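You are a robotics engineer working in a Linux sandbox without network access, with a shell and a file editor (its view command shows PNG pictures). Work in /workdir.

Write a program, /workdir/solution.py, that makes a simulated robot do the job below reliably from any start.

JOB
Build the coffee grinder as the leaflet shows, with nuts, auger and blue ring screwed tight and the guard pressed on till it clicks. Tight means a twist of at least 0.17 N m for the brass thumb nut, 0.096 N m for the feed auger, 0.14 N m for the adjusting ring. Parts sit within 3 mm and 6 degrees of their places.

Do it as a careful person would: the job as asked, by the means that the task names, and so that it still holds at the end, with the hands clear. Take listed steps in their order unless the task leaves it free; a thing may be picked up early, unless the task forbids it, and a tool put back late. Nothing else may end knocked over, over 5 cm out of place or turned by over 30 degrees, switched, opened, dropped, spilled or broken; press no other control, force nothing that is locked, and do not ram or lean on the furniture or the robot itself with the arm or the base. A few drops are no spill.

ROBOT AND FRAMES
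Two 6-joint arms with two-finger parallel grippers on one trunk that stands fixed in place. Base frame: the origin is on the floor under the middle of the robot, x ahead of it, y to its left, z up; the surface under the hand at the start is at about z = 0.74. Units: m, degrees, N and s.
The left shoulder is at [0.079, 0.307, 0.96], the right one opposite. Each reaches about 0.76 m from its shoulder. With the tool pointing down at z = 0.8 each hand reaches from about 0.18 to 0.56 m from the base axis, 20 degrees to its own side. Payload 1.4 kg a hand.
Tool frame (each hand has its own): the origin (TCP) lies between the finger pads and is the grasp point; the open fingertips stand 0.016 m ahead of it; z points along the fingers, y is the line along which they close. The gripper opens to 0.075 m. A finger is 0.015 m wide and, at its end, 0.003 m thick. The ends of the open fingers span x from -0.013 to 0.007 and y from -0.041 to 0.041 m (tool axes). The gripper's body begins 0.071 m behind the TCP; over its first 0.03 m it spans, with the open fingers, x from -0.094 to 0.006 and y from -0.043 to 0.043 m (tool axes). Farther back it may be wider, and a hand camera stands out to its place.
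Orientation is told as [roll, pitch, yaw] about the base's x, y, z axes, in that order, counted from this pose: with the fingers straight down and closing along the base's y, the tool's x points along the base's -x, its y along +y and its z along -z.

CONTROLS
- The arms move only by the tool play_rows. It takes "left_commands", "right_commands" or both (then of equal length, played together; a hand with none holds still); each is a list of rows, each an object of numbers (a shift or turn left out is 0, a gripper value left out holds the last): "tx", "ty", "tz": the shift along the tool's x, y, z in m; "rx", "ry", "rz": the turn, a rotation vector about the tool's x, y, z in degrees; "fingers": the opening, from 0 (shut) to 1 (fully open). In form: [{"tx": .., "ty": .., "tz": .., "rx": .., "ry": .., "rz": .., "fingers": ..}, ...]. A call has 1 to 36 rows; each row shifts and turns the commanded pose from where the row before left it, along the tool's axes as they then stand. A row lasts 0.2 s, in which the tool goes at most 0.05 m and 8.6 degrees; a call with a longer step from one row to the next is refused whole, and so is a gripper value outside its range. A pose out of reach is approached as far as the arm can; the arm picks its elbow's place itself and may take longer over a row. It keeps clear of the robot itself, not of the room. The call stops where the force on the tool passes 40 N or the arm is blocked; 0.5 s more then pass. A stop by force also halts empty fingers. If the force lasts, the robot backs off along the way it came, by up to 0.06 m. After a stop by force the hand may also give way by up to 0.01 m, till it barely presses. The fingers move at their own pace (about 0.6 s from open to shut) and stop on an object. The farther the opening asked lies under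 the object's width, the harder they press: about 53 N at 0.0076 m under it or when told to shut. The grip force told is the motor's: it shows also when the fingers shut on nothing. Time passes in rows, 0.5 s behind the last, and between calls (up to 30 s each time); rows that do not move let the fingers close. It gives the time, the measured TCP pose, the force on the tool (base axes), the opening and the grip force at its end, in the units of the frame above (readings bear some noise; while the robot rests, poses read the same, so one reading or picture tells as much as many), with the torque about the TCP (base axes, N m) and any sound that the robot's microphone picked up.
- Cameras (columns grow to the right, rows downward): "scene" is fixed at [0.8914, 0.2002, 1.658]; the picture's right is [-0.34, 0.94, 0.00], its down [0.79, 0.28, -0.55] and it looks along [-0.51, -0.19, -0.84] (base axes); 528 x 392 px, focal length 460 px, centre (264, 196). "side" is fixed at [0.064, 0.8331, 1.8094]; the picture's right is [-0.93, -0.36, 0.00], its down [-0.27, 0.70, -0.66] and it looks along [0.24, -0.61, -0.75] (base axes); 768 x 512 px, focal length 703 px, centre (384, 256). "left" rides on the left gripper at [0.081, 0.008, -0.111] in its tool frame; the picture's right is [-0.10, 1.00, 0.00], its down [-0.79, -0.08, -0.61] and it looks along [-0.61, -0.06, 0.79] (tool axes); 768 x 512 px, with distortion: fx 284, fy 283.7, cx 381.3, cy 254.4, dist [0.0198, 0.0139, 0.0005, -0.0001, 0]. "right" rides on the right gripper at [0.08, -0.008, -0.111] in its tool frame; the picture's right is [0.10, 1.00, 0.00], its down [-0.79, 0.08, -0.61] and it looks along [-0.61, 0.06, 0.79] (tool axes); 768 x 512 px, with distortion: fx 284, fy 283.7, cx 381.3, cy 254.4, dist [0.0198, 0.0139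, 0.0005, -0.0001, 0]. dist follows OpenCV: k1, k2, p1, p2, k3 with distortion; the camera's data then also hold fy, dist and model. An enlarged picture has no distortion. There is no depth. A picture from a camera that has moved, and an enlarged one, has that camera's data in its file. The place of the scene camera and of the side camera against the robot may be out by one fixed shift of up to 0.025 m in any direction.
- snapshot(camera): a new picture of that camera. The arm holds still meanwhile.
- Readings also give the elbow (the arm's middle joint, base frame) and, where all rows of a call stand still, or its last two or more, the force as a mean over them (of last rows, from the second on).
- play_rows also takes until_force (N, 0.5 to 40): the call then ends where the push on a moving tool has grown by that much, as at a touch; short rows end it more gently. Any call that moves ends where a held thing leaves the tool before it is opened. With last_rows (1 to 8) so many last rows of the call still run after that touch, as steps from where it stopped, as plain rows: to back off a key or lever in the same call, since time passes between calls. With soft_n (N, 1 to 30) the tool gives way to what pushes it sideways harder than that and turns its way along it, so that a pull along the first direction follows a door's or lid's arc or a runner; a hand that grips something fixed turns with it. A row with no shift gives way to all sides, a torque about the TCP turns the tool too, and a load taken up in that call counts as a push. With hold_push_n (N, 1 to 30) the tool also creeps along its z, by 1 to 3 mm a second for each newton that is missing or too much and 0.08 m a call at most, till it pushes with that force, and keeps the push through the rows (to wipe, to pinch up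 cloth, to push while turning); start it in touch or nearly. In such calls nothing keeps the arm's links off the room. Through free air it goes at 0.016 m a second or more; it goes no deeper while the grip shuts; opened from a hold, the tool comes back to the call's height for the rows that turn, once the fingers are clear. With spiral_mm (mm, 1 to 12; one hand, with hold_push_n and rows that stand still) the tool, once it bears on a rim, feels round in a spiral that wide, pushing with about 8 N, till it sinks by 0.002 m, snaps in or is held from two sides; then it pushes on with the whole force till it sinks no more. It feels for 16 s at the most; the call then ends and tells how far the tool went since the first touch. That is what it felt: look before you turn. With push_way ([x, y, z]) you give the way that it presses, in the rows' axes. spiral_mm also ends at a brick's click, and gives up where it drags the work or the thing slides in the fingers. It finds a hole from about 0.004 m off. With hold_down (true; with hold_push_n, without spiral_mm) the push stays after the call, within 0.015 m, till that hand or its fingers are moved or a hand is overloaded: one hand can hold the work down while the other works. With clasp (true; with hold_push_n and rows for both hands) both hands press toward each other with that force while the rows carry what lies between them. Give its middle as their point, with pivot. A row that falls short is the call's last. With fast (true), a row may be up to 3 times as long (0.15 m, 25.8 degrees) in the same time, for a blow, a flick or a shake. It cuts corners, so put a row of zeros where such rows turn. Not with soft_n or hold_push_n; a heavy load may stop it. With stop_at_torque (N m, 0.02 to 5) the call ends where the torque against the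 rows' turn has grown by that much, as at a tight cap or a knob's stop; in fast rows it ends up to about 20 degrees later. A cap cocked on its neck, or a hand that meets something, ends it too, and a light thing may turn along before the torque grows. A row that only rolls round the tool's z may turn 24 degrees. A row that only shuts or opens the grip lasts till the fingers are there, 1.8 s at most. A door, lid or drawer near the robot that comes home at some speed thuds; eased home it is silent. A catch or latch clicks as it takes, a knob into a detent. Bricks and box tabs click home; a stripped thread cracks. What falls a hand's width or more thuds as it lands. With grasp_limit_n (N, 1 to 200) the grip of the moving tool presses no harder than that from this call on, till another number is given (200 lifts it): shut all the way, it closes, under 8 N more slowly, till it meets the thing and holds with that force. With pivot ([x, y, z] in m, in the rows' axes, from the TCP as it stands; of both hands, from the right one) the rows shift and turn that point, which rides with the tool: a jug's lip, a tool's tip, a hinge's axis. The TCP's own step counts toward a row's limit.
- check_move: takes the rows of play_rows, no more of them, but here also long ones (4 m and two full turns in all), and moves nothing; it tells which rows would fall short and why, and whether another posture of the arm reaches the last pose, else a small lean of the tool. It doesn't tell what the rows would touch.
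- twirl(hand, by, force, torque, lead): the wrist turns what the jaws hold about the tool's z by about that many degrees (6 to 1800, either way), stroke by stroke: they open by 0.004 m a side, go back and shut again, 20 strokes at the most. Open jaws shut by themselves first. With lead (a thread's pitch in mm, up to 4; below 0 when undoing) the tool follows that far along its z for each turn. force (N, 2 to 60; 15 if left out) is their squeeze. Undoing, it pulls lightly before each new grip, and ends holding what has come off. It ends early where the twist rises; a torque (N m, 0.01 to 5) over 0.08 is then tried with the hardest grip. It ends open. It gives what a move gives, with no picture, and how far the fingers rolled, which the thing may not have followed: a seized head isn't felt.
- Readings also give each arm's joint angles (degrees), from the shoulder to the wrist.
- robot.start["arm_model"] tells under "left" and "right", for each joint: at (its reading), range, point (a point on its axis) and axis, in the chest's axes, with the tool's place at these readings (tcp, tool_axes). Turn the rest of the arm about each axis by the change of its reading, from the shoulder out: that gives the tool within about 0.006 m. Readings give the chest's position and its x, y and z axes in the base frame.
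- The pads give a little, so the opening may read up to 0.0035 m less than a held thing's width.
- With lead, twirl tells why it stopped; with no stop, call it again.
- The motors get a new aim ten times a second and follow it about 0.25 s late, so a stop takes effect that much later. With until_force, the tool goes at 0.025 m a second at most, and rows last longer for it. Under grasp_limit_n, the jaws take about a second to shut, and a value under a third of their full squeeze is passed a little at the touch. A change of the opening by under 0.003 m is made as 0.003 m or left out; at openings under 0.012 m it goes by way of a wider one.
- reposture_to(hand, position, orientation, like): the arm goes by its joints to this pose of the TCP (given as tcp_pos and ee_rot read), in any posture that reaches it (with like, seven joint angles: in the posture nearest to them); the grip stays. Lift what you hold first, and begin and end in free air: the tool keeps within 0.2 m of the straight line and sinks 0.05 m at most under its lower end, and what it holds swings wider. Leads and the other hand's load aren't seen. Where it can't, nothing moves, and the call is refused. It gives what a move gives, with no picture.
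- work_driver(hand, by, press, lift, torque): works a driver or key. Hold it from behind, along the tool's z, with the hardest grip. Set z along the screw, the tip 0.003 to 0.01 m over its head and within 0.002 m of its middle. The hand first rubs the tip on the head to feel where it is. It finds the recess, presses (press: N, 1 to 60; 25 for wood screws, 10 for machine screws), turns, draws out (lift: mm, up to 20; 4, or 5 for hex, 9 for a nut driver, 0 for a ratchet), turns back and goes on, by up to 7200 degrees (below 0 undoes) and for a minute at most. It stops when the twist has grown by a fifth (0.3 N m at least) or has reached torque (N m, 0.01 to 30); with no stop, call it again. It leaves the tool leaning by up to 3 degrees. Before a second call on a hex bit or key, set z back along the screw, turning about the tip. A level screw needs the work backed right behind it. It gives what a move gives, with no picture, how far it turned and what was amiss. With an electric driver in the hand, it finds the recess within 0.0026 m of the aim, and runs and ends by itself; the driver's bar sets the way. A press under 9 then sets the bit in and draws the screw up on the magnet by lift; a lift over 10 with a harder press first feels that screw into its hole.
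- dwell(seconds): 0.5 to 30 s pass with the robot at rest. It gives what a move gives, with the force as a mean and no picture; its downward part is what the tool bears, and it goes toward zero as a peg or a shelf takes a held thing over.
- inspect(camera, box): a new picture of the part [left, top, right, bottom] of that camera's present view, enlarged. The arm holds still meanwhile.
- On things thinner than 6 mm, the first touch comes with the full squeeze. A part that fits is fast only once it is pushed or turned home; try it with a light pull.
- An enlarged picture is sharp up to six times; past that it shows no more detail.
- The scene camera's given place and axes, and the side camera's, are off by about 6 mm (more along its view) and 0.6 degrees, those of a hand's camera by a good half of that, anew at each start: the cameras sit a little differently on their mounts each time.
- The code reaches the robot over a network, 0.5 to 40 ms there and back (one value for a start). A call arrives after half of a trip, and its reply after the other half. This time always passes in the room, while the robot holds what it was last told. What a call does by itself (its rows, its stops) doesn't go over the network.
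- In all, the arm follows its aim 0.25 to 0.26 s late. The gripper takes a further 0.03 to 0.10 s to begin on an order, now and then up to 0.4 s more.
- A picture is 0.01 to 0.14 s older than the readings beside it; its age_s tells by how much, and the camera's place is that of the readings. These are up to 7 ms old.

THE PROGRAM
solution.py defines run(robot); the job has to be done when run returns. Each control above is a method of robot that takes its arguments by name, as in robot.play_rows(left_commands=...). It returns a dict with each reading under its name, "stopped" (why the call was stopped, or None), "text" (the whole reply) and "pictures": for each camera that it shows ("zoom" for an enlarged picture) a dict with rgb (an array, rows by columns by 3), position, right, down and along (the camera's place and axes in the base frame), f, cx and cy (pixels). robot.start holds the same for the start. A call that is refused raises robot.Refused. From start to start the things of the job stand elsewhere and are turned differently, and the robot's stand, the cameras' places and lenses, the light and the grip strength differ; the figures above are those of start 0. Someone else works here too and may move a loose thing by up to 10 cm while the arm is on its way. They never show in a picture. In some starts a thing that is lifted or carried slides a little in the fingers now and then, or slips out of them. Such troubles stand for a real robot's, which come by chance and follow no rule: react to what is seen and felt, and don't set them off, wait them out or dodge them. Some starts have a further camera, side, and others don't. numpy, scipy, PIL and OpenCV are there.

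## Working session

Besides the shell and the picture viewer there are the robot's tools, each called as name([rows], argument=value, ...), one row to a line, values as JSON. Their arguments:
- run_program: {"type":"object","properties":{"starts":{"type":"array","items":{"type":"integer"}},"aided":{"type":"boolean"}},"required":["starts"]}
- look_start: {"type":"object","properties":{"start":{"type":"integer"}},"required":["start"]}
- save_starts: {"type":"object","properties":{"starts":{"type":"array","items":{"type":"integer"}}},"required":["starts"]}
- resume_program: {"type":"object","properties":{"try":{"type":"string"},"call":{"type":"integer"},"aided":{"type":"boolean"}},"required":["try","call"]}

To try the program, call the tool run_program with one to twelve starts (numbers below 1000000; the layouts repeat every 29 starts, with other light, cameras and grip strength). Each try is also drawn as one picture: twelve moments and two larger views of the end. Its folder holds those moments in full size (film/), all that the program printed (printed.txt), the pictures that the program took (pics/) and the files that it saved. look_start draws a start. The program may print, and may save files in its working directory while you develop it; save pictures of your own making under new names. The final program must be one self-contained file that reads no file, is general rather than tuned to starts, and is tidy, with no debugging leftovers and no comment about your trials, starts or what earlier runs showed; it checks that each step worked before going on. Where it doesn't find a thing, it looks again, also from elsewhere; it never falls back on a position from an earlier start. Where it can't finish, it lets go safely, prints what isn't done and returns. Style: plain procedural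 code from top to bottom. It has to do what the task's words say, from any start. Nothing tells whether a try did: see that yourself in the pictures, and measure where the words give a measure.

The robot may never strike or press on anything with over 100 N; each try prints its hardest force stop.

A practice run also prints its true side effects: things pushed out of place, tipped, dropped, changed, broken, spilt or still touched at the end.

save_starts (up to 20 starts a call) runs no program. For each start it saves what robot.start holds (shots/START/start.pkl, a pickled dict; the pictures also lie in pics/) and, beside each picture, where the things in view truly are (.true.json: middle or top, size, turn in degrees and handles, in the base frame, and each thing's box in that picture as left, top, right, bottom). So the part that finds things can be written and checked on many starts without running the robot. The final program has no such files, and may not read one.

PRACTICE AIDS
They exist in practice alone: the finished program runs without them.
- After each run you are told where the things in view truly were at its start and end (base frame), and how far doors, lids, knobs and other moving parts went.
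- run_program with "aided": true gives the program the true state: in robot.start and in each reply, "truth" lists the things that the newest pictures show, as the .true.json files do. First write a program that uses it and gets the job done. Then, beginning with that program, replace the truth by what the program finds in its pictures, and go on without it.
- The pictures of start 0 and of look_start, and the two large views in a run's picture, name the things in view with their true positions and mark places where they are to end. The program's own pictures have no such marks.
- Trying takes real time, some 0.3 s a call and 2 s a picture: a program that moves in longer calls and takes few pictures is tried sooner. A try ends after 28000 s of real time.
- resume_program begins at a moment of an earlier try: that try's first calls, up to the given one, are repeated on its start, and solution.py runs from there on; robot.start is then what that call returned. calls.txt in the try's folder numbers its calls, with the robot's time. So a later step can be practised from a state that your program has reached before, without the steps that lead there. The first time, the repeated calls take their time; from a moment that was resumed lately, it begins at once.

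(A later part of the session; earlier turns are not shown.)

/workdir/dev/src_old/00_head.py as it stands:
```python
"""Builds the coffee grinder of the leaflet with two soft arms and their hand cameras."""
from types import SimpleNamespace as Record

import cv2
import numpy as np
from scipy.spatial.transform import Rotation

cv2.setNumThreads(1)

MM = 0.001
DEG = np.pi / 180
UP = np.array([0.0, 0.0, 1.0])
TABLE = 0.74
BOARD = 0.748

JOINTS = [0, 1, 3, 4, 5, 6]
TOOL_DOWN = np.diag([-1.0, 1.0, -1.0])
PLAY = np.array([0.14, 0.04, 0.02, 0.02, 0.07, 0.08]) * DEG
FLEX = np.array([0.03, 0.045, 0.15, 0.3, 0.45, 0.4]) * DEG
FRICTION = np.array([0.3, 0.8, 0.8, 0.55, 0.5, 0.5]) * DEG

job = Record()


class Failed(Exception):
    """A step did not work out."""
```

```bash
cd /workdir; cat src/20_arm.py; cat src/25_move.py
```

```text
# ---------------------------------------------------------------- the arms' kinematics

def make_arm(name, start):
    model = start["arm_model"][name]
    chest = np.array([0.0, 0.0, round(start["chest position"][2], 2)])
    axes = Rotation.from_matrix(np.array(model["tool_axes"]).T).as_matrix()
    arm = Record(name=name, side=1 if name == "left" else -1, at=np.radians(model["at"])[JOINTS],
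                 range=np.radians(model["range"])[JOINTS], points=np.array(model["point"])[JOINTS] + chest,
                 axes=unit(np.array(model["axis"])[JOINTS]), tool=frame(axes, model["tcp"] + chest),
                 stand=np.eye(4), offset=np.zeros(6), play=np.zeros(6), lag=LAG.copy(), push=np.zeros(3),
                 held=None, width=0.0)
    arm.told_mount = inverse(arm.tool) @ told_camera(start["pictures"][name])
    arm.mount = arm.told_mount.copy()
    arm.joints, arm.aim = arm.at.copy(), arm.at.copy()
    tool, arm.square, _ = chain(arm, SQUARE)
    arm.wrist = carried(inverse(tool), [*arm.square[5, :2], arm.square[4, 2]])
    return arm


def told_camera(picture):
    axes = np.stack([picture["right"], picture["down"], picture["along"]], 1)
    return frame(Rotation.from_matrix(axes).as_matrix(), picture["position"])


def chain(arm, joints):
    """The tool's pose, and each joint's point and axis."""
    rotation, shift = arm.stand[:3, :3], arm.stand[:3, 3]
    points, axes = np.empty((6, 3)), np.empty((6, 3))
    for k in range(6):
        points[k], axes[k] = rotation @ arm.points[k] + shift, rotation @ arm.axes[k]
        rotation = rotation @ turn(arm.axes[k] * (joints[k] - arm.at[k]))
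        shift = points[k] - rotation @ arm.points[k]
    return frame(rotation, shift) @ arm.tool, points, axes


def jacobian(point, points, axes):
    return np.vstack([cross(axes, point - points).T, axes.T])


def pose_error(goal, pose):
    rotation = cv2.Rodrigues(goal[:3, :3] @ pose[:3, :3].T)[0][:, 0]
    return np.concatenate([goal[:3, 3] - pose[:3, 3], rotation])


def postures(arm, goals):
    """The true joint angles for tool poses, and how far they keep within range and off the trunk (below 0: they don't)."""
    goals, (foot, shoulder, elbow, cuff, wrist, _) = inverse(arm.stand) @ goals, arm.square
    x, z = goals[..., :3, 0], goals[..., :3, 2]
    centre = goals[..., :3, :3] @ arm.wrist + goals[..., :3, 3] - foot
    out = unit(centre * [1, 1, 0])
    across = cross(UP, out)
    roll = np.arcsin(np.clip(dot(z, across), -1, 1))
    pitch = np.arctan2(-dot(z, out), -z[..., 2])
    back = -out * np.cos(pitch)[..., None] + UP * np.sin(pitch)[..., None]
    spin = np.arctan2(dot(cross(back, x), z), dot(back, x))
    ahead = dot(centre, out) + (cuff - wrist)[2] * np.sin(pitch) - (shoulder - foot)[0]
    above = centre[..., 2] + (cuff - wrist)[2] * np.cos(pitch) - (shoulder - foot)[2]
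    upper, fore = norm(elbow - shoulder), norm(cuff - elbow)
    bend = np.arccos(np.clip((ahead ** 2 + above ** 2 - upper ** 2 - fore ** 2) / (2 * upper * fore), -1, 0.985))
    second = np.arctan2(ahead, above) - np.arctan2(fore * np.sin(bend), upper + fore * np.cos(bend))
    third = bend + np.arctan2((cuff - elbow)[2], (cuff - elbow)[0])
    joints = np.stack([-arm.side * np.arctan2(out[..., 1], out[..., 0]), second, third,
                       wrap(pitch + np.pi - second - third), np.pi / 2 + arm.side * roll, -arm.side * spin], -1)
    room = np.minimum(joints - np.maximum(arm.offset, 0) - arm.range[:, 0],
                      arm.range[:, 1] - joints + np.minimum(arm.offset, 0)).min(-1)
    slack = upper + fore - 4 * MM - np.hypot(ahead, above)
    for *local, radius in HAND_BALLS:
        point = goals[..., :3, :3] @ local + goals[..., :3, 3]
        off_shoulders = np.hypot(point[..., 0] - foot[0], np.abs(point[..., 1]) - abs(foot[1])) - 0.055
        slack = np.min([slack, off_shoulders - radius, np.maximum(point[..., 0] - 0.15, point[..., 2] - 0.835) - radius], 0)
    return joints, np.min([room, slack / 0.15, 60 * DEG - np.abs(roll), 72 * DEG - joints[..., 0]], 0) - 3 * DEG


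def track_joints(arm, told, angles, turn_noise):
    """Merges the read pose and the read joint angles, and follows the play in the gears."""
    pose, points, axes = chain(arm, angles)
    weight = 1 / np.array([0.1 * MM] * 3 + [turn_noise] * 3 + [0.05 * DEG] * 6)
    slope = np.vstack([jacobian(pose[:3, 3], points, axes), np.eye(6)]) * weight[:, None]
    error = np.concatenate([pose_error(arm.stand @ told, pose), np.zeros(6)]) * weight
    joints = angles + np.linalg.lstsq(slope, error, rcond=None)[0]
    arm.play = np.clip(arm.play + joints - arm.joints, -PLAY, PLAY)
    arm.joints = joints


def sag(arm, joints):
    """How far the links bend under their weight."""
    pose, points, axes = chain(arm, joints)
    centres = np.array([points[3]] * 3 + [carried(pose, [-0.035, 0, -0.12])] * 3)
    return -FLEX * cross(axes, centres - points)[:, 2]


def true_joints(arm):
    return arm.joints - arm.play + arm.offset + sag(arm, arm.joints)


def motor_joints(arm, joints):
    return joints - arm.offset - sag(arm, joints - arm.offset)


def hand_pose(arm):
    return chain(arm, true_joints(arm))[0]


def bearing(arm, point):
    return heading(point - arm.square[0])


def span(arm, point):
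    return norm((point - arm.square[0])[:2])


# ---------------------------------------------------------------- moving

def take_readings(reply):
    for arm in job.arms:
        axes = Rotation.from_euler("xyz", reply[arm.name + "_ee_rot"], degrees=True).as_matrix() @ TOOL_DOWN
        angles = np.radians(reply[arm.name + "_joint angles"])[JOINTS]
        track_joints(arm, frame(axes, reply[arm.name + "_tcp_pos"]), angles, 0.04 * DEG)
        arm.opening = reply[arm.name + "_opening"]
        arm.force = np.array(reply[arm.name + "_wrist_force"])
        arm.torque = np.array(reply[arm.name + "_torque"])
    job.clicked |= any(sound in str(reply.get("heard")) for sound in ("snap", "click"))
    job.reply = reply


def anchor(arm):
    """Rows are steps from the last command, so after a stop that command is set afresh to where the arm stands."""
    for _ in range(2):
        arm.aim, arm.push = arm.joints.copy(), np.zeros(3)
        pose = inverse(arm.stand) @ chain(arm, arm.aim)[0]
        angles = Rotation.from_matrix(pose[:3, :3] @ TOOL_DOWN).as_euler("xyz", degrees=True)
        try:
            take_readings(job.robot.reposture_to(hand=arm.name, position=pose[:3, 3].tolist(), orientation=angles.tolist(),
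                                                 like=np.insert(arm.aim / DEG, 2, 0).tolist()))
        except job.robot.Refused:
            return
        if not job.reply["stopped"]:
            return


def send(arm, aims, opening=None, pace=1, may_stop=False, **options):
    """Plays motor aims as rows. Tells whether they were stopped, which is a mishap unless may_stop is set."""
    rows, pose = [], chain(arm, arm.aim)[0]
    for aim in aims:
        goal = chain(arm, aim)[0]
        step = inverse(pose) @ goal
        count = int(max(norm(step[:3, 3]) / 0.048, norm(turn_vector(step[:3, :3])) / (8.4 * DEG)) / pace) + 1
        for later in [between(pose, goal, k / count) for k in range(1, count + 1)]:
            step, pose = inverse(pose) @ later, later
            values = np.concatenate([step[:3, 3], turn_vector(step[:3, :3]) / DEG])
            rows.append(dict(zip(("tx", "ty", "tz", "rx", "ry", "rz"), values.tolist())))
    if opening is not None:
        rows[0]["fingers"] = float(np.clip(opening / OPEN, 0, 1))
    if pace > 1:
        options["fast"] = True
        rows += [{"tx": 0.0}] * 2
    for first in range(0, len(rows), 36):
        reply = job.robot.play_rows(**{arm.name + "_commands": rows[first:first + 36]}, **options)
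        take_readings(reply)
        if reply["stopped"] or "out of reach" in reply["text"]:
            for each in job.arms:
                anchor(each)
            if may_stop:
                return True
            raise Failed("the %s arm stopped: %s" % (arm.name, reply["stopped"] or "out of reach"))
    arm.aim = aims[-1].copy()
    return False


def set_fingers(arm, opening, force=200):
    send(arm, [arm.aim], opening, grasp_limit_n=force)


def follow(arm, path, opening=None, push=0 * UP, learn=False, pace=1, **options):
    """Moves through true joint angles. Each aim leads by what friction takes, and by what the push (N) needs."""
    now = true_joints(arm)
    path = np.array([now, *path])
    poses = np.array([chain(arm, joints)[0] for joints in path])
    lengths = [max(norm(step[:3]) / 0.03, norm(step[3:]) / (5.5 * DEG), 1e-6) / pace
               for step in map(pose_error, poses[1:], poses[:-1])]
    marks = np.concatenate([[0], np.cumsum(lengths)])
    share = np.linspace(0, 1, int(marks[-1]) + 4)[1:]
    path = np.array([np.interp(share * share * (3 - 2 * share) * marks[-1], marks, column) for column in path.T]).T
    aims, last, way = [], now, np.zeros(6)
    for k, joints in enumerate(path):
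        coming = path[min(k + 2, len(path) - 1)] - last
        way = np.where(np.abs(coming) > 0.5 * LEAST, np.sign(coming), way)
        last = np.where(way != 0, joints, last)
        lead = np.select([way < 0, way > 0], [-arm.lag[0] - PLAY, arm.lag[1] + PLAY], arm.play + (arm.lag[1] - arm.lag[0]) / 2)
        aim = motor_joints(arm, last) + lead
        pose, points, axes = chain(arm, joints)
        force = arm.push + (push - arm.push) * min((k + 1) / 3, 1)
        aims.append(aim + jacobian(carried(pose, UP * TIP), points, axes)[:3].T @ force / STIFFNESS)
    arm.push = push
    stopped = send(arm, aims, opening, pace, **options)
    if learn:
        went, ways = true_joints(arm) - now, np.array([[-1], [1]])
        seen = ways * (arm.aim - arm.joints) + 0.2 * DEG * (np.abs(went) < 0.3 * LEAST)
        rate = 0.5 if np.abs(went).max() < 3 * DEG else 0.15
        arm.lag = np.clip(arm.lag + rate * (way == ways) * np.clip(seen - arm.lag, -LAG, LAG), 0.2 * LAG, 2.2 * LAG)
    return stopped


def nearest_joints(arm, poses):
    return np.clip(postures(arm, np.array(poses))[0], *(arm.range + [1.5 * DEG, -1.5 * DEG]).T + arm.offset)


def joint_path(arm, poses):
    if postures(arm, np.array(poses))[1].min() < -5 * DEG:
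        raise Failed("a move is out of the %s arm's reach" % arm.name)
    return nearest_joints(arm, poses)


def glide(arm, goal, **options):
    """A straight move."""
    start = hand_pose(arm)
    return follow(arm, joint_path(arm, [between(start, goal, share) for share in (0.25, 0.5, 0.75, 1)]), **options)


def settle(arm, goal, point, weight, tries=5):
    """Nudges as few joints as will do until the tool stands at goal. The error that counts is weight times the
    shift of point (tool axes) and the turn; it is to get below 1."""
    choices = (np.arange(1, 64)[:, None] >> np.arange(6)) & 1 > 0
    for attempt in range(tries + 1):
        now = true_joints(arm)
        pose, points, axes = chain(arm, now)
        error = weight @ pose_error(goal @ frame(None, point), pose @ frame(None, point))
        if norm(error) < 1 or attempt == tries:
            return norm(error)
        slope, options = weight @ jacobian(carried(pose, point), points, axes), []
        for moving in choices:
            step = np.zeros(6)
            some = slope[:, moving]
            step[moving] = np.linalg.solve(some.T @ some + np.eye(moving.sum()) / (4 * DEG) ** 2, some.T @ error)
            step = np.sign(step) * np.maximum(np.abs(step), LEAST)
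            options.append((norm(error - slope @ step) ** 2 + ((slope * SCATTER * moving) ** 2).sum(), step))
        follow(arm, [now + min(options, key=lambda option: option[0])[1]], learn=True)


def tolerance(level_mm, height_mm, tilt, spin):
    return np.diag(1 / np.array([level_mm * MM, level_mm * MM, height_mm * MM, tilt * DEG, tilt * DEG, spin * DEG]))
```

```bash
cd /workdir; cat src/00_head.py; cat src/50_plan.py
```

```text
"""Builds the coffee grinder of the leaflet with two soft arms and their hand cameras."""
import cv2
import numpy as np
from scipy.spatial.transform import Rotation

cv2.setNumThreads(1)

MM = 0.001
DEG = np.pi / 180
UP = np.array([0.0, 0.0, 1.0])
TABLE = 0.74
BOARD = 0.748

JOINTS = [0, 1, 3, 4, 5, 6]
SQUARE = np.array([0, 0, 90, 90, 90, 0]) * DEG
TOOL_DOWN = np.diag([-1.0, 1.0, -1.0])
OPEN = 75 * MM
TIP = 15.5 * MM

# Balls round the hand that have to keep off the robot's stand: x, y, z in the tool's axes, and the radius.
HAND_BALLS = np.array([(0, 0, -10, 60), (81, 0, -111, 35), (-70, 0, -80, 58), (-44, 0, -150, 60)]) * MM

# Per joint: the gears' play, the sag per metre of lever, how far a move down or up ends behind its aim, the least move that
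# breaks the friction, how much a move scatters, and the stiffness (N m per radian).
PLAY = np.array([0.14, 0.04, 0.02, 0.02, 0.07, 0.08]) * DEG
FLEX = np.array([0, 2.3, 0, 8.5, 11.5, 15]) * DEG
LAG = np.array([[0.25, 1.05, 0.45, 0.4, 0.42, 0.42], [0.25, 0.8, 0.45, 0.4, 0.42, 0.4]]) * DEG
LEAST = np.array([0.15, 0.4, 0.5, 0.5, 0.3, 0.3]) * DEG
SCATTER = np.array([0.08, 0.25, 0.3, 0.3, 0.15, 0.15]) * DEG
STIFFNESS = np.array([90, 120, 90, 10, 9, 9])

# How far a fit may take a thing: shifts along x, y, z and turns about them.
LYING_FLAT = (8 * MM, 8 * MM, 4 * MM, 0.7 * DEG, 0.7 * DEG, 10 * DEG)
RESTING = (6 * MM, 6 * MM, 1 * MM, 0.4 * DEG, 0.4 * DEG, 15 * DEG)
LYING_ANYHOW = (6 * MM, 6 * MM, 4 * MM, 15 * DEG, 15 * DEG, 15 * DEG)


class Record:
    def __init__(self, **fields):
        vars(self).update(fields)


class Failed(Exception):
    """A step did not work out."""


def altered(record, **fields):
    return Record(**{**vars(record), **fields})


job = Record()



# ---------------------------------------------------------------- getting about

def things():
    held = [arm.held for arm in job.arms]
    return [item for item in job.things if item not in held]


def other(arm):
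    return job.arms[arm is job.arms[0]]


def floor_under(points):
    """The height of the tallest thing within a finger's length of each point, the robot's own stand included."""
    floor = np.maximum(BOARD + 20 * MM, 0.84 - 6 * np.maximum(points[..., 0] - 0.15, 0))
    for item in things():
        top = (item.kind.hull[::5] @ item.pose[2, :3]).max() + item.pose[2, 3]
        floor = np.maximum(floor, top - 2 * np.maximum(flat_length(points - centre_of(item)) - item.kind.radius - 0.03, 0))
    return floor


def hand_points(arm, pose):
    points = gripper_corners(arm.opening)
    if arm.held:
        points = np.concatenate([points, carried(arm.held.grasp, arm.held.kind.hull[::15])])
    return carried(pose, points)


def headroom(arm, pose):
    points = hand_points(arm, pose)
    return np.min(points[:, 2] - floor_under(points))


def arm_points(arm, joints):
    pose, points, _ = chain(arm, joints)
    return np.concatenate([hand_points(arm, pose), points[3:], [(points[2] + points[3]) / 2]])


def arms_apart(arm, joints, rival_joints):
    return np.linalg.norm(arm_points(arm, joints)[:, None] - arm_points(other(arm), rival_joints), axis=-1).min()


def park(arm):
    travel(arm, tool_pose([0.25, arm.side * 0.42, 0.95], 0), polite=False, pace=2)


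def travel(arm, goal, opening=None, polite=True, pace=1):
    """Goes to a pose by the joints, with the shoulder raising the hand over all that lies between."""
    start, end = true_joints(arm), nearest_joints(arm, [goal])[0]
    path = np.linspace(start, end, 9)
    for joints in path:
        for _ in range(8):
            pose, points, _ = chain(arm, joints)
            missing = 18 * MM - headroom(arm, pose)
            if missing < 2 * MM:
                break
            joints[1] -= missing / flat_length(pose[:3, 3] - points[1])
    if polite and min(arms_apart(arm, joints, true_joints(other(arm))) for joints in [*path, end]) < 0.09:
        park(other(arm))
    follow(arm, [*path, end], opening, learn=True, pace=pace)


def descend_to(arm, goal, opening=None):
    """Travels to a pose that lies among other things, the last of the way straight down."""
    missing = 18 * MM - headroom(arm, goal)
    travel(arm, shifted(goal, UP * missing * (missing > 6 * MM)), opening, pace=2 - 0.5 * bool(arm.held))
    if missing > 6 * MM:
        follow(arm, nearest_joints(arm, [shifted(goal, UP * height) for height in np.linspace(missing, 0, 5)[1:]]), learn=True)


def viewpoints(arm, point, yaw, distances, leans):
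    """Poses with the fingers pointing at point, first those most nearly along yaw (from the arm's own bearing)."""
    for distance in distances:
        for share in (1, 0.7, 0.4, 0):
            for lean in leans:
                pose = tool_pose(point, bearing(arm, point) + share * yaw, lean * DEG) @ frame(None, -UP * distance)
                if postures(arm, pose)[1] > 0 and headroom(arm, pose) > 10 * MM:
                    yield pose


def viewpoint(arm, point, yaw, distance):
    for pose in viewpoints(arm, point, yaw, distance + np.array([0, 0.04, 0.09]), (20, 30, 10, 40, 0, 50, -10)):
        return pose
    raise Failed("the %s hand finds no place to look from" % arm.name)


# ---------------------------------------------------------------- choosing grasps

SPINS = np.arange(0, 360, 5) * DEG
LEANS = np.arange(-180, 180, 5) * DEG
GRASP_TURNS = np.array([[tool_pose([0, 0, 0], spin, lean) for lean in LEANS] for spin in SPINS])
BITES = (7 * MM, 5 * MM, 3 * MM, 1.5 * MM)
SPARE = 9 * MM
HOVER = 5 * MM


def grasp_table(kind):
    """Tool poses in a part's axes by grip, spin and lean; each grip's width and how little it is liked."""
    table, widths, dislike = [], [], []
    for rank, grip in enumerate(kind.grips):
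        for bite in BITES:
            table.append(GRASP_TURNS.copy())
            table[-1][..., :3, 3] = grip[:3] - GRASP_TURNS[..., :3, 2] * (TIP - bite)
            widths.append(grip[3])
            dislike.append(2 * min(rank, 2) + 4 * MM / bite)
    return np.array(table), widths, np.array(dislike)


def strain(arm, poses, width, rise, margin=0.0):
    """What it costs to stand at each pose and to rise from it; infinite where that can't be done."""
    cost = np.full(poses.shape[:-2], np.inf)
    down = poses[..., 2, 2] < -0.4
    poses = poses[down]
    lowest = (poses[:, 2, :3] @ gripper_corners(width + SPARE).T + poses[:, 2, 3:]
             - np.tile([0, 0, 2, 8, 8, 8, 8, 8, 8, 8], 2) * MM).min(1)
    joints, room = postures(arm, poses)
    room = np.minimum(room, postures(arm, frame(None, UP * rise) @ poses)[1]) - margin
    lowest -= np.where(beside_boards(poses[:, :3, 3] + poses[:, :3, 2] * TIP) < -6 * MM, BOARD, TABLE)
    lean = np.arccos(np.clip(-poses[:, 2, 2], -1, 1))
    own = (lean / (30 * DEG)) ** 2 + (lean / (12 * DEG) - 1.8).clip(0, 1.6) ** 2 + ((joints[:, 4] - np.pi / 2) / (25 * DEG)) ** 2
    own += (joints[:, 5] / (80 * DEG)) ** 2 + 1.5 * np.exp(-room.clip(0) / (8 * DEG)) + 0.8 * poses[:, 2, 0]
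    cost[down] = np.where((room > 0) & (lowest > 0.5 * MM), own + np.exp(-lowest.clip(0) / (2 * MM)), np.inf)
    return cost


def cloud_near(point, skip):
    clouds = [carried(item.pose, item.kind.hull) for item in things() + job.fittings
              if item is not skip and flat_length(centre_of(item) - point) < 0.16 + item.kind.radius]
    rim = grid(point - 0.05, point + 0.05, 3 * MM, BOARD - 1 * MM).reshape(-1, 3)
    rim = rim[np.abs(beside_boards(rim) + 4 * MM) < 4 * MM]
    cloud = np.concatenate(clouds + [rim, job.clutter[flat_length(job.clutter - point) < 0.16], [UP * 9]])
    return cloud[(flat_length(cloud - point) < 0.06) | (np.arange(len(cloud)) % 3 == 0)]


def room_at(pose, opening, cloud):
    return clearance([gripper(pose, opening)], cloud).min()


def cramp(pose, width, cloud, own):
    """What the nearness of other things adds to a pick's cost."""
    room = np.inf
    for rise, spare in ((0, SPARE), (0, 2 * MM), (8 * MM, SPARE), (22 * MM, SPARE)):
        at = shifted(pose, UP * rise)
        room = min(room, room_at(at, width + spare, own) + (1 if rise or spare == SPARE else 4) * MM)
        if room > 1.5 * MM:
            room = min(room, room_at(at, width + spare, cloud))
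        if room < 1.5 * MM:
            return np.inf
    return 3 * np.exp(-(room - 1.5 * MM) / (1.5 * MM))


def stop_height(pose, width, cloud, most):
    """How far above its seat a part has to be let go for the fingers to keep clear."""
    def clear(stop):
        return all(room_at(shifted(pose, UP * (stop + rise)), width + spare, cloud) > 1 * MM
                   for rise, spare in ((0, 5 * MM), (0, 0), (6 * MM, 5 * MM), (20 * MM, 5 * MM)))

    if clear(0):
        return 0.0
    if most <= 0 or not clear(most):
        return np.inf
    low, high = 0.0, most
    while high - low > 0.7 * MM:
        low, high = (low, (low + high) / 2) if clear((low + high) / 2) else ((low + high) / 2, high)
    return high


def plan_with(arm, item, goal, entry, slants, bound):
    """The arm's best way to take a thing to goal, which it may reach turned as its folds allow, and slanted."""
    kind, folds = item.kind, item.kind.folds or len(SPINS)
    table, widths, dislike = grasp_table(kind)
    picks, places = item.pose @ table, goal @ table
    pick = np.array([strain(arm, poses, width, 30 * MM) for poses, width in zip(picks, widths)]) + dislike[:, None, None]
    if not np.isfinite(pick).any():
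        return None
    place = np.array([strain(arm, poses, width, entry + 20 * MM, 3 * DEG) for poses, width in zip(places, widths)])
    for bad_arm, bad in item.refused:
        if bad_arm is arm:
            pick += 4 * (dot(picks[..., :3, 0], bad[:3, 0]) > 0.94)
    own, around, there = carried(item.pose, kind.hull), cloud_near(centre_of(item), item), cloud_near(goal[:3, 3], item)
    picked, stops, best = set(), {}, None
    for _ in range(1500):
        best_pick, best_place = [costs.reshape(len(table), folds, -1, len(LEANS)).min(1) for costs in (pick, place)]
        total = np.array([best_pick + np.roll(best_place, -step, 2) + step ** 2 / 2 for step in slants])
        which, grip, spin, lean = np.unravel_index(total.argmin(), total.shape)
        if total.min() >= bound:
            break
        period, end_lean = len(SPINS) // folds, (lean + slants[which]) % len(LEANS)
        start = grip, spin + period * pick[grip, spin::period, lean].argmin(), lean
        end = grip, spin + period * place[grip, spin::period, end_lean].argmin(), end_lean
        before = pick[start] + place[end]
        if start not in picked:
            picked.add(start)
            pick[start] += cramp(picks[start], widths[grip], around, own)
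        if end not in stops and np.isfinite(pick[start]):
            stops[end] = stop_height(places[end], widths[grip], there, entry - 3 * MM)
            place[end] += 1.2 * np.sqrt(stops[end] / (20 * MM))
        cost = total.min() + pick[start] + place[end] - before
        if cost < bound:
            bound = cost - 0.8
            best = Record(arm=arm, cost=cost, pick=picks[start], place=places[end], width=widths[grip],
                          stop=stops[end], grasp=inverse(table[start]))
    return best


def plan(item, goal, entry=0.0, slants=(0,)):
    best = None
    for arm in sorted(job.arms, key=lambda arm: span(arm, centre_of(item))):
        if max(span(arm, centre_of(item)), span(arm, goal[:3, 3])) < 0.7 + item.kind.radius / 2:
            best = plan_with(arm, item, goal, entry, slants, best.cost if best else np.inf) or best
    return best


def cheapest(ways):
    return min(filter(None, ways), key=lambda way: way.cost, default=None)


def plan_move(item, goal):
    """The best way to set a part down at goal. One that is tipped on the way may be let go aslant, a spring on either end."""
    home, ways = item.pose, []
    tipped = abs(slant(home) - slant(goal)) > 30 * DEG
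    for flip in (0, np.pi) if tipped and item.kind is SPRING else (0,):
        item.pose = home @ turned(np.eye(4), [flip, 0, 0], item.kind.middle)
        ways.append(plan(item, goal, slants=range(-4, 5) if tipped else (0,)))
    item.pose = home
    return cheapest(ways)


def free_room(skip, zone=None):
    """A map of the distance to the nearest other thing, and one of the distance to a step or the edge of the work area."""
    taken = np.zeros(job.table.shape, bool) if zone is None else zone.copy()
    for item in things() + job.fittings:
        if item is not skip:
            taken[cell_of(carried(item.pose, item.kind.hull))] = True
    beside = beside_boards(job.cells)
    even = (beside < 0) | ((beside > 4 * MM) & between_boards(job.cells) & (cv2.erode(job.table, np.ones((25, 25))) > 0))
    return [cv2.distanceTransform(np.uint8(mask), cv2.DIST_L2, 5) * 4 * MM for mask in (~taken, even)]


def cell_of(points):
    index = np.int32(np.rint((points - job.cells[0, 0])[..., :2] / (4 * MM)))
    return tuple(np.moveaxis(np.clip(index, 0, np.array(job.table.shape) - 1), -1, 0))


def free_places(item, turns, nearest, zone):
    """Poses, turned as given, in which a part could be set down: handy for either hand or for both."""
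    kind, cells = item.kind, job.cells[::2, ::2].reshape(-1, 3)
    gap, even = free_room(item, zone)
    cells = cells[(gap[cell_of(cells)] > 14 * MM) & (even[cell_of(cells)] > 10 * MM) & (cells[:, 0] > nearest - 0.04)]
    spans = [np.maximum(flat_length(cells - arm.square[0]), nearest) for arm in job.arms]
    poses = []
    for rotation in turns:
        hull = (kind.hull - kind.middle) @ rotation.T
        foot = hull[hull[:, 2] < hull[:, 2].min() + 0.5 * MM]
        room = gap[cell_of(cells[:, None] + hull[::len(hull) // 60 + 1])].min(1)
        fits = (room > 11 * MM) & (even[cell_of(cells[:, None] + foot[::len(foot) // 30 + 1])].min(1) > 7 * MM)
        dislike = 2.5 * np.maximum(30 * MM - room, 0) + 0.1 * flat_length(cells - centre_of(item))
        for k in {np.argmin(np.where(fits, cost + dislike, np.inf)) for cost in (*spans, np.maximum(*spans))}:
            if fits[k]:
                middle = np.array([*cells[k, :2], ground_height(cells[k]) - hull[:, 2].min()])
                poses.append(frame(rotation, middle - rotation @ kind.middle))
    return poses


def plan_staging(item, number, bound, zone=None):
    """The best way to set a part down somewhere else first, if all in all that costs less than bound.
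    One that can't be stood up from where it lies is laid down more handily."""
    kind, home, best = item.kind, item.pose, None
    fallen, yaws = slant(home) > 30 * DEG, [turn(UP * yaw * DEG) for yaw in range(0, 360, 45)]
    standing = free_places(item, yaws[:{0: 1, 1: 8, 3: 3}[kind.folds]], 0.45 if fallen else 0.34, zone)
    lying = free_places(item, [yaw @ turn([0, np.pi / 2, 0]) for yaw in yaws], 0.34, zone) if fallen else []
    for places in (standing, lying):
        options = []
        for pose in places:
            item.pose = pose
            if places is lying:
                onward = cheapest(plan_move(item, goal) for goal in standing)
            else:
                onward = plan(item, seat_of(kind, number), kind.entry) if zone is None else None
            options.append((onward.cost if onward else 30 + 10 * min(span(arm, pose[:3, 3]) for arm in job.arms), pose))
        item.pose = home
        for onward, pose in sorted(options, key=lambda option: option[0]):
            way = plan_move(item, pose) if onward + 1.5 < bound else None
            if way and onward + 1 + 0.3 * way.cost < bound:
                bound, best = onward + 1 + 0.3 * way.cost, way
        if np.isfinite(bound):
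            break
    return best
```

```bash
cd /workdir; cat src/60_look.py; cat src/80_job.py
```

```text
# ---------------------------------------------------------------- looking

SURVEY = [(0.32, 0.44, 0.93, 10, -5, 0), (0.45, 0.48, 0.92, 75, 10, 0), (0.47, 0.42, 0.93, -20, 15, 14),
          (0.47, 0.32, 0.93, 85, 0, -10), (0.56, 0.30, 0.92, 5, 28, -10), (0.52, 0.13, 0.92, 25, 25, 5),
          (0.45, 0.20, 0.93, -90, 0, 0), (0.42, 0.04, 0.92, -45, 10, 15), (0.38, 0.08, 0.93, 50, 0, 0),
          (0.29, 0.18, 0.91, 15, -18, -10)]


def tour(arm, stray=0.0):
    """Pictures of the arm's half of the table from many sides; stray varies the viewpoints."""
    views = []
    for x, y, z, yaw, lean, roll in SURVEY:
        pose = tool_pose([x, arm.side * y, z], arm.side * yaw * DEG, lean * DEG, arm.side * roll * DEG)
        varied = turned(shifted(pose, job.random.uniform(-stray, stray, 3) * [1, 1, 0]),
                        UP * job.random.uniform(-stray, stray) * 10, pose[:3, 3])
        travel(arm, varied if postures(arm, varied)[1] > 0 else pose, OPEN, pace=2)
        views.append(look(arm))
    park(arm)
    return views


def survey():
    """Finds the arms' true geometry, the boards, the base and the parts."""
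    views = [arm.lens for arm in job.arms]
    for arm in job.arms:
        park(arm)
    for arm in job.arms:
        views += tour(arm)
        seat_camera(arm, [view for view in views if view.arm is arm])
    pairs = matched_rays(views)
    calibrate(views, pairs)
    map_ground(views)
    job.things = [job.base]
    middle = np.mean([board.pose[:3, 3] for board in job.boards], 0)
    find_base(views, [middle + [ahead, 0, 0] for ahead in (-0.03, 0.05, 0.13)], 0.045)
    find_parts(views, LARGE)
    recalibrate(views, pairs)
    job.fittings = [thing(kind, board.pose @ frame(None, np.array([x, y, 8]) * MM))
                    for board, fittings in zip(job.boards, BOARD_FITTINGS) for kind, x, y in fittings]
    find_parts(views, SMALL)
    job.tours += 1
    if job.tours < 3 and np.median([item.rating for item in job.things]) < 0.35:
        raise Failed("the parts aren't seen clearly")


def search(kind):
    """Looks over the table again, from other viewpoints, and finds the base and all loose parts afresh."""
    job.tours += 1
    if job.tours > 16:
        raise Failed("the %s isn't found" % kind.name)
    views = [view for arm in job.arms for view in tour(arm, 0.04)]
    job.things = built()
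    find_base(views, [job.base.pose[:3, 3] + [x, y, 0] for x, y in ((0, 0), (-0.06, -0.06), (-0.06, 0.06), (0.06, -0.06), (0.06, 0.06))], 0.05)
    kinds = LARGE + SMALL
    find_parts(views, sorted(kinds, key=lambda other: other is not kind) if job.tours % 2 else kinds)


def ball(centre, radius):
    return centre + unit(np.random.default_rng(0).normal(size=(60, 3))) * radius


def solids_of(items):
    return [solid for item in items for solid in placed(item.kind.solids, item.pose)]


def fine_grains(kind):
    return (2, 1.2, 0.7, 0.45) if kind.radius > 35 * MM else (1.2, 0.7, 0.4, 0.25)


def views_round(point, radius, distance):
    """Enlarged pictures of a place from two sides."""
    arm, views = min(job.arms, key=lambda arm: span(arm, point)), []
    yaws = (np.array([-40, 40]) + job.random.uniform(-12, 12)) * DEG
    for yaw in yaws[::-1] if arm.side * arm.joints[5] < 0 else yaws:
        travel(arm, viewpoint(arm, point, yaw, distance), OPEN, pace=2)
        views.append(look_at(arm, ball(point, radius)))
    return views


def study(item):
    """Looks at a loose part closely. Tells how well the pictures bear it out."""
    return recognise(item, views_round(centre_of(item), extent(item.kind) + 16 * MM, 0.06 + 0.8 * item.kind.radius))


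def study_base():
    centre = job.base.pose[:3, 3].copy()
    views = views_round(centre + UP * 30 * MM, 0.13, 0.16)
    find_base(views, [centre], 0.015)
    move_base(fit(BASE.solids, job.base.pose, views, 0.16, (1.2, 0.8), LYING_FLAT, slack=0.7 * MM).pose)


def rest_height(kind, pose):
    """How far a part's lowest point lies over the ground, or over its pegs."""
    points = carried(pose, kind.hull)
    height = np.min(points[:, 2] - ground_height(points))
    return height - 7 * MM * (kind in (WASHER, PADDLE, CONE) and height > 3.5 * MM)


def righted(kind, pose):
    """The nearest pose in which a part stands or lies on flat ground."""
    pose = turned(pose, -unit(cross(UP, pose[:3, 2])) * wrap(slant(pose), np.pi / 2), carried(pose, kind.middle))
    return shifted(pose, -UP * rest_height(kind, pose))


def at_rest(kind, found, views):
    """A fit, or one that rests flat on the ground if the pictures bear that out nearly as well."""
    flat = best_fit(kind, [righted(kind, found.pose)], views, fine_grains(kind), RESTING, slack=0.7 * MM)
    on_edge = abs(beside_boards(carried(found.pose, kind.middle))) < kind.radius + 2 * MM
    return flat if flat.score > found.score * (0.93 if on_edge else 0.75) else found


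def bore_shade(kind, pose, views):
    """Whether the pictures are dark where the pose puts the mouth of a nut's or an auger's bore."""
    rings = np.array([[level(angle) * radius * MM for angle in SPINS[::3]] for radius in (1.2, 2.4, 5, 6.2)])
    total = 0
    for view in views:
        facing = unit(carried(inverse(pose), view.pose[:3, 3]) - kind.middle)[2]
        pixels = pixels_of(view, carried(pose, rings + UP * kind.height * (facing > 0)))
        tone = np.log(sample(view.rgb, pixels).sum(-1) + 30.0)
        shade = np.clip(tone[2:].mean() - tone[:2].mean(), -0.1, 0.9) - 0.22
        total += shade * max(abs(facing) - 0.25, 0) * (kind is NUT or facing < 0)
    return total


def recognise(item, views):
    """Finds from close pictures where a loose part is and how it lies."""
    kind, centre, grains = SPRING_CLOSE_UP if item.kind is SPRING else item.kind, centre_of(item), fine_grains(item.kind)
    scans = scan(kind, edge_patches(views, centre, extent(kind) + 10 * MM, grains[1] * MM), centre, 8 * MM)
    poses = [item.pose]
    for tilt in (0, *kind.tilts):
        poses += [pose for _, pose in scans if abs(slant(pose) - tilt * DEG) < DEG][:2 if tilt else 1]
    best = at_rest(kind, best_fit(kind, poses, views, grains, LYING_ANYHOW, slack=0.7 * MM), views)
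    if kind in (NUT, AUGER):
        flipped = best.pose @ turned(np.eye(4), [np.pi, 0, 0], UP * kind.hull[:, 2].mean())
        flipped = at_rest(kind, best_fit(kind, [flipped], views, grains, LYING_ANYHOW, slack=0.7 * MM), views)
        best = max(best, flipped, key=lambda guess: guess.score + bore_shade(kind, guess.pose, views))
    item.pose, item.score = shifted(best.pose, UP * max(TABLE - carried(best.pose, kind.hull)[:, 2].min(), 0)), best.score
    return rating(kind, best, views)


def fit_assembly(view, point, cover, skip):
    """Where a picture shows the base with what is built on it."""
    solids = [solid for item in built() if item is not skip for solid in placed(item.kind.solids, item.seat)]
    start = frame(turn(UP * heading(job.base.pose[:, 0])), [*job.base.pose[:2, 3], TABLE])
    spread = (4 * MM, 4 * MM, 1 * MM, 0.3 * DEG, 0.3 * DEG, 2 * DEG)
    near = fit(solids, start, [view], 0.16, (1.2, 0.6), spread, cover, slack=0.01 * MM)
    if near.score > 0.56:
        return near
    start = slid(solids, start, view, point, 0.12, 14 * MM, cover)
    sight = point - view.pose[:3, 3]
    start = shifted(start, sight * (TABLE - start[2, 3]) / sight[2] * (sight[2] < -0.6 * norm(sight)))
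    far = fit(solids, start, [view], 0.16, (1.2, 0.6), spread, cover, slack=0.01 * MM)
    return far if far.score > near.score else near


def watch(arm, point):
    """Lets the other hand look on from its own side."""
    watcher = other(arm)
    hand = hand_pose(watcher)
    if angle_between(hand[:3, 2], point - hand[:3, 3]) < 14 * DEG and watcher.opening > 0.07:
        return
    for pose in viewpoints(watcher, point, -watcher.side * 25 * DEG, (0.27, 0.33, 0.4, 0.22, 0.17), (45, 35, 55, 25, 15)):
        if arms_apart(watcher, joint_path(watcher, [pose])[0], true_joints(arm)) > 0.1:
            return travel(watcher, pose, OPEN, polite=False, pace=2)
    park(watcher)


def two_views(arm, point, item):
    """Pictures of a part at the assembly by both hands, made to agree on what else is built."""
    hand = hand_pose(arm)
    cover = [gripper(hand, arm.opening)] + (placed(item.kind.solids, hand @ item.grasp) if arm.held else [])
    views = [look_at(eye, ball(point, max(item.kind.radius + 10 * MM, 55 * MM))) for eye in (arm, other(arm))]
    for view in views:
        found = fit_assembly(view, point, cover, item)
        view.score = found.score
        if view.arm is arm and found.score > 0.33:
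            move_base(found.pose)
        elif found.score > 0.3:
            change = job.base.pose @ inverse(found.pose)
            view.pose, view.hand = change @ view.pose, change @ view.hand
    if max(view.score for view in views) < 0.33:
        job.base_lost = True
        raise Failed("the base isn't where it was")
    return views


def sight_held(arm):
    """Finds how a part that hangs over its seat sits in the fingers, and where the seat is."""
    item, kind = arm.held, arm.held.kind
    views = two_views(arm, carried(hand_pose(arm) @ item.grasp, -UP * 12 * MM), item)
    to_tool = inverse(views[0].hand)
    local = [altered(view, pose=to_tool @ view.pose, hand=to_tool @ view.hand) for view in views]
    cover = [gripper(np.eye(4), arm.opening)] + placed(solids_of(built()), to_tool)
    spread = (2.5 * MM, 0.6 * MM, 2.5 * MM, 2 * DEG, 6 * DEG, 3 * DEG)
    sight = unit((carried(item.grasp, kind.middle) - arm.mount[:3, 3]) * [1, 0, 1])
    solids = kind.solids
    if kind is GASKET:
        across = frame(turn(UP * (heading(item.grasp[1]) + np.pi / 2)))
        solids = [altered(solid, pose=across, squash=np.clip(arm.opening / arm.width, 0.5, 1)) for solid in solids]
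    found = [fit(solids, shifted(item.grasp, shift * MM), local, extent(kind) + kind.height / 2, fine_grains(kind), spread,
                 cover, 0.15 * MM) for shift in (0 * sight, 5 * sight, 4 * UP)]
    best = max(found, key=lambda guess: (guess.score - 0.2) * guess.count ** 0.3 * (1.2 if guess is found[0] else 1))
    item.grasp = best.pose
    return best.score


def sight_seated(arm, item, seat, expected, highest):
    """Finds how far over its seat a part stands on its pin, and how clearly the pictures show it there."""
    kind = item.kind
    spin = heading((inverse(seat) @ item.pose)[:, 0]) * bool(kind.folds)
    place = inverse(job.base.pose) @ seat @ frame(turn(UP * spin))
    views = two_views(arm, seat[:3, 3] + kind.middle, item)
    cover = [gripper(hand_pose(arm), arm.opening)] + solids_of(each for each in built() if each is not item)
    spread, found = (0.25 * MM, 0.25 * MM, 1.5 * MM, 1.5 * DEG, 1.5 * DEG, 2 * DEG), []
    for heights in ([expected], np.arange(0, max(highest, 0) + 2.4 * MM, 2.5 * MM)):
        poses = [shifted(job.base.pose @ place, UP * height) for height in heights]
        found.append(best_fit(kind, poses, views, fine_grains(kind)[1:], spread, cover, 0.15 * MM))
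    best = found[int(found[1].score > found[0].score + 0.06)]
    item.pose, item.seat = best.pose, inverse(job.base.pose) @ best.pose
    return item.seat[2, 3] - place[2, 3], best.score


# ---------------------------------------------------------------- the job

def locate(kind, number):
    """The handiest loose part of a kind, freshly looked at."""
    for attempt in range(6):
        items = [item for item in loose() if item.kind is kind]
        if items:
            item = min(items, key=lambda item: slant(item.pose) + norm((item.pose - seat_of(kind, number))[:3, 3]))
            before = thing(kind, item.pose)
            if study(item) > 0.27 - 0.02 * attempt:
                return item
            job.lost.append(before)
        search(kind)
    raise Failed("the %s isn't found" % kind.name)


def stage(item, way):
    take(item, way)
    set_down(way.arm, way.place @ way.grasp)
    item.refused = []


def fetch(kind, number):
    """Takes a part in a grasp that suits its place, setting it down on the way where that helps."""
    for stagings in range(5):
        item = locate(kind, number)
        way = plan(item, seat_of(kind, number), kind.entry)
        cost = way.cost - 2 * stagings if way else np.inf
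        detour = plan_staging(item, number, cost) if cost > 3.5 else None
        if detour:
            stage(item, detour)
        elif way:
            take(item, way)
            return way
        elif item.score < 0.45:
            job.lost.append(thing(kind, item.pose))
            search(kind)
        elif stagings % 2:
            nudge(item)
    raise Failed("no hand can bring the %s to its place" % kind.name)


def recover():
    """Puts back what a hand still holds and gets the hands clear of the work."""
    for arm in job.arms:
        item = arm.held
        if item and item is not job.base and arm.opening > arm.grip_width - 3 * MM:
            rise(arm)
            set_down(arm, item.home)
        elif item or headroom(arm, hand_pose(arm)) < 8 * MM:
            arm.width = max(arm.width * bool(item), arm.opening)
            if item:
                let_go(arm)
                item.pose = righted(item.kind, item.pose)
            set_fingers(arm, arm.width + 5 * MM)
            withdraw(arm)


def persist(step, *arguments):
    """Tries a step again and again, clearing up after each mishap."""
    for _ in range(7):
        try:
            recover()
            if job.base_lost:
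                search(BASE)
            return step(*arguments)
        except (Failed, job.robot.Refused, ValueError, IndexError, cv2.error) as mishap:
            print("Trying again:", mishap)
    raise Failed("the tries are used up")


def base_goal():
    """The spot in the lane between the boards where both arms can work on the base, and the ground it sweeps on the way."""
    start, beside = job.base.pose[:3, 3], beside_boards(job.cells)
    inland = cv2.distanceTransform(job.table, cv2.DIST_L2, 5) * 4 * MM
    lane = (inland > 0.105) & between_boards(job.cells) & (beside > 0.105) & (beside < 0.2)
    lane &= (job.cells[..., 0] > 0.385) & (job.cells[..., 0] < start[0])
    reach = sum(np.maximum(flat_length(job.cells - arm.square[0]), 0.43) for arm in job.arms) / 2
    cost = reach + 3 * np.maximum(BASE.radius + 20 * MM - beside, 0) + 0.15 * flat_length(job.cells - start)
    best = np.unravel_index(np.where(lane, cost, np.inf).argmin(), cost.shape)
    goal = np.array([*job.cells[best][:2], TABLE])
    if not lane[best] or np.mean([max(span(arm, start), 0.45) for arm in job.arms]) < reach[best] + 0.035:
        return None, None
    along = np.clip(dot((job.cells - start)[..., :2], (goal - start)[:2]) / flat_length(goal - start) ** 2, 0, 1)
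    return goal, flat_length(job.cells - start - along[..., None] * (goal - start)) < BASE.radius + 6 * MM


def drag(goal):
    """Draws the base over the table by its shaft."""
    way = plan(job.base, shifted(job.base.pose, (goal - job.base.pose[:3, 3]) * [1, 1, 0]))
    if way is None:
        return
    take(job.base, way)
    job.base_lost = True
    arm, shaft = way.arm, carried(job.base.grasp, BASE.grips[0, :3])
    start = hand_pose(arm)
    whole = (goal - carried(start, shaft)) * [1, 1, 0]
    for _ in range(12):
        done = dot(carried(hand_pose(arm), shaft) - carried(start, shaft), unit(whole))
        if done > norm(whole) - 12 * MM:
            break
        glide(arm, shifted(start, unit(whole) * min(done + 35 * MM, norm(whole))), push=unit(whole) * 11)
    let_go(arm)
    withdraw(arm)
    job.base.pose = frame(None, [*carried(job.base.pose, BASE.grips[0, :3])[:2], TABLE])
    study_base()


def bring_base():
    """Draws the base into good reach of both arms, after clearing its way."""
    goal, zone = base_goal()
    if goal is None:
        return
    for item in sorted(loose(), key=lambda item: -item.kind.radius):
        if zone[cell_of(carried(item.pose, item.kind.hull))].any():
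            if study(item) < 0.25:
                job.lost.append(thing(item.kind, item.pose))
                search(item.kind)
                raise Failed("the %s isn't where it was" % item.kind.name)
            way = plan_staging(item, 0, np.inf, zone)
            if way:
                stage(item, way)
    study_base()
    drag(goal)


def fit_part(kind, number):
    """Puts one part on, unless it is on already, and screws or presses it home."""
    seat = seat_of(kind, number)
    on = [item for item in built() if item.kind is kind and flat_length((item.pose - seat)[:3, 3]) < 10 * MM]
    if on:
        item, arm = on[0], min(job.arms, key=lambda arm: span(arm, seat[:3, 3]))
        travel(arm, viewpoint(arm, seat[:3, 3] + kind.middle, 0, 0.07), OPEN)
        watch(arm, seat[:3, 3])
        height = confirm(arm, item, number, kind.entry)
    else:
        way = fetch(kind, number)
        item = way.arm.held
        height = put_on(way, number)
    tried = []
    if kind.tight:
        height = screw(item, number)
    while kind.push and len(tried) < 2 and (height > 2 * MM or kind is GUARD and not job.clicked):
        height = press(item, number, height, tried)
    if abs(height) > 3.5 * MM and kind is not SPRING or kind is GUARD and not job.clicked:
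        raise Failed("the %s isn't home" % kind.name)


def start_up(robot):
    job.robot, job.random = robot, np.random.default_rng(1)
    job.arms = [make_arm(name, robot.start) for name in ("right", "left")]
    job.base = thing(BASE, np.eye(4))
    job.base.seat = np.eye(4)
    job.things, job.fittings, job.lost, job.tours = [], [], [], 0
    job.clicked, job.base_lost = False, False
    take_readings(robot.start)
    for arm in job.arms:
        arm.lens = make_view(arm, robot.start["pictures"][arm.name])
    for arm in job.arms:
        anchor(arm)


def run(robot):
    start_up(robot)
    steps = [(kind, number) for kind in LEAFLET for number in range(len(kind.seats))]
    try:
        persist(survey)
        persist(bring_base)
        while steps:
            persist(fit_part, *steps[0])
            steps.pop(0)
    except Failed:
        print("Not done:", ", ".join(kind.name for kind, _ in steps))
    try:
        persist(lambda: [park(arm) for arm in job.arms])
    except Failed:
        print("The hands could not be parked.")
    if not steps:
        print("The grinder is built.")
```

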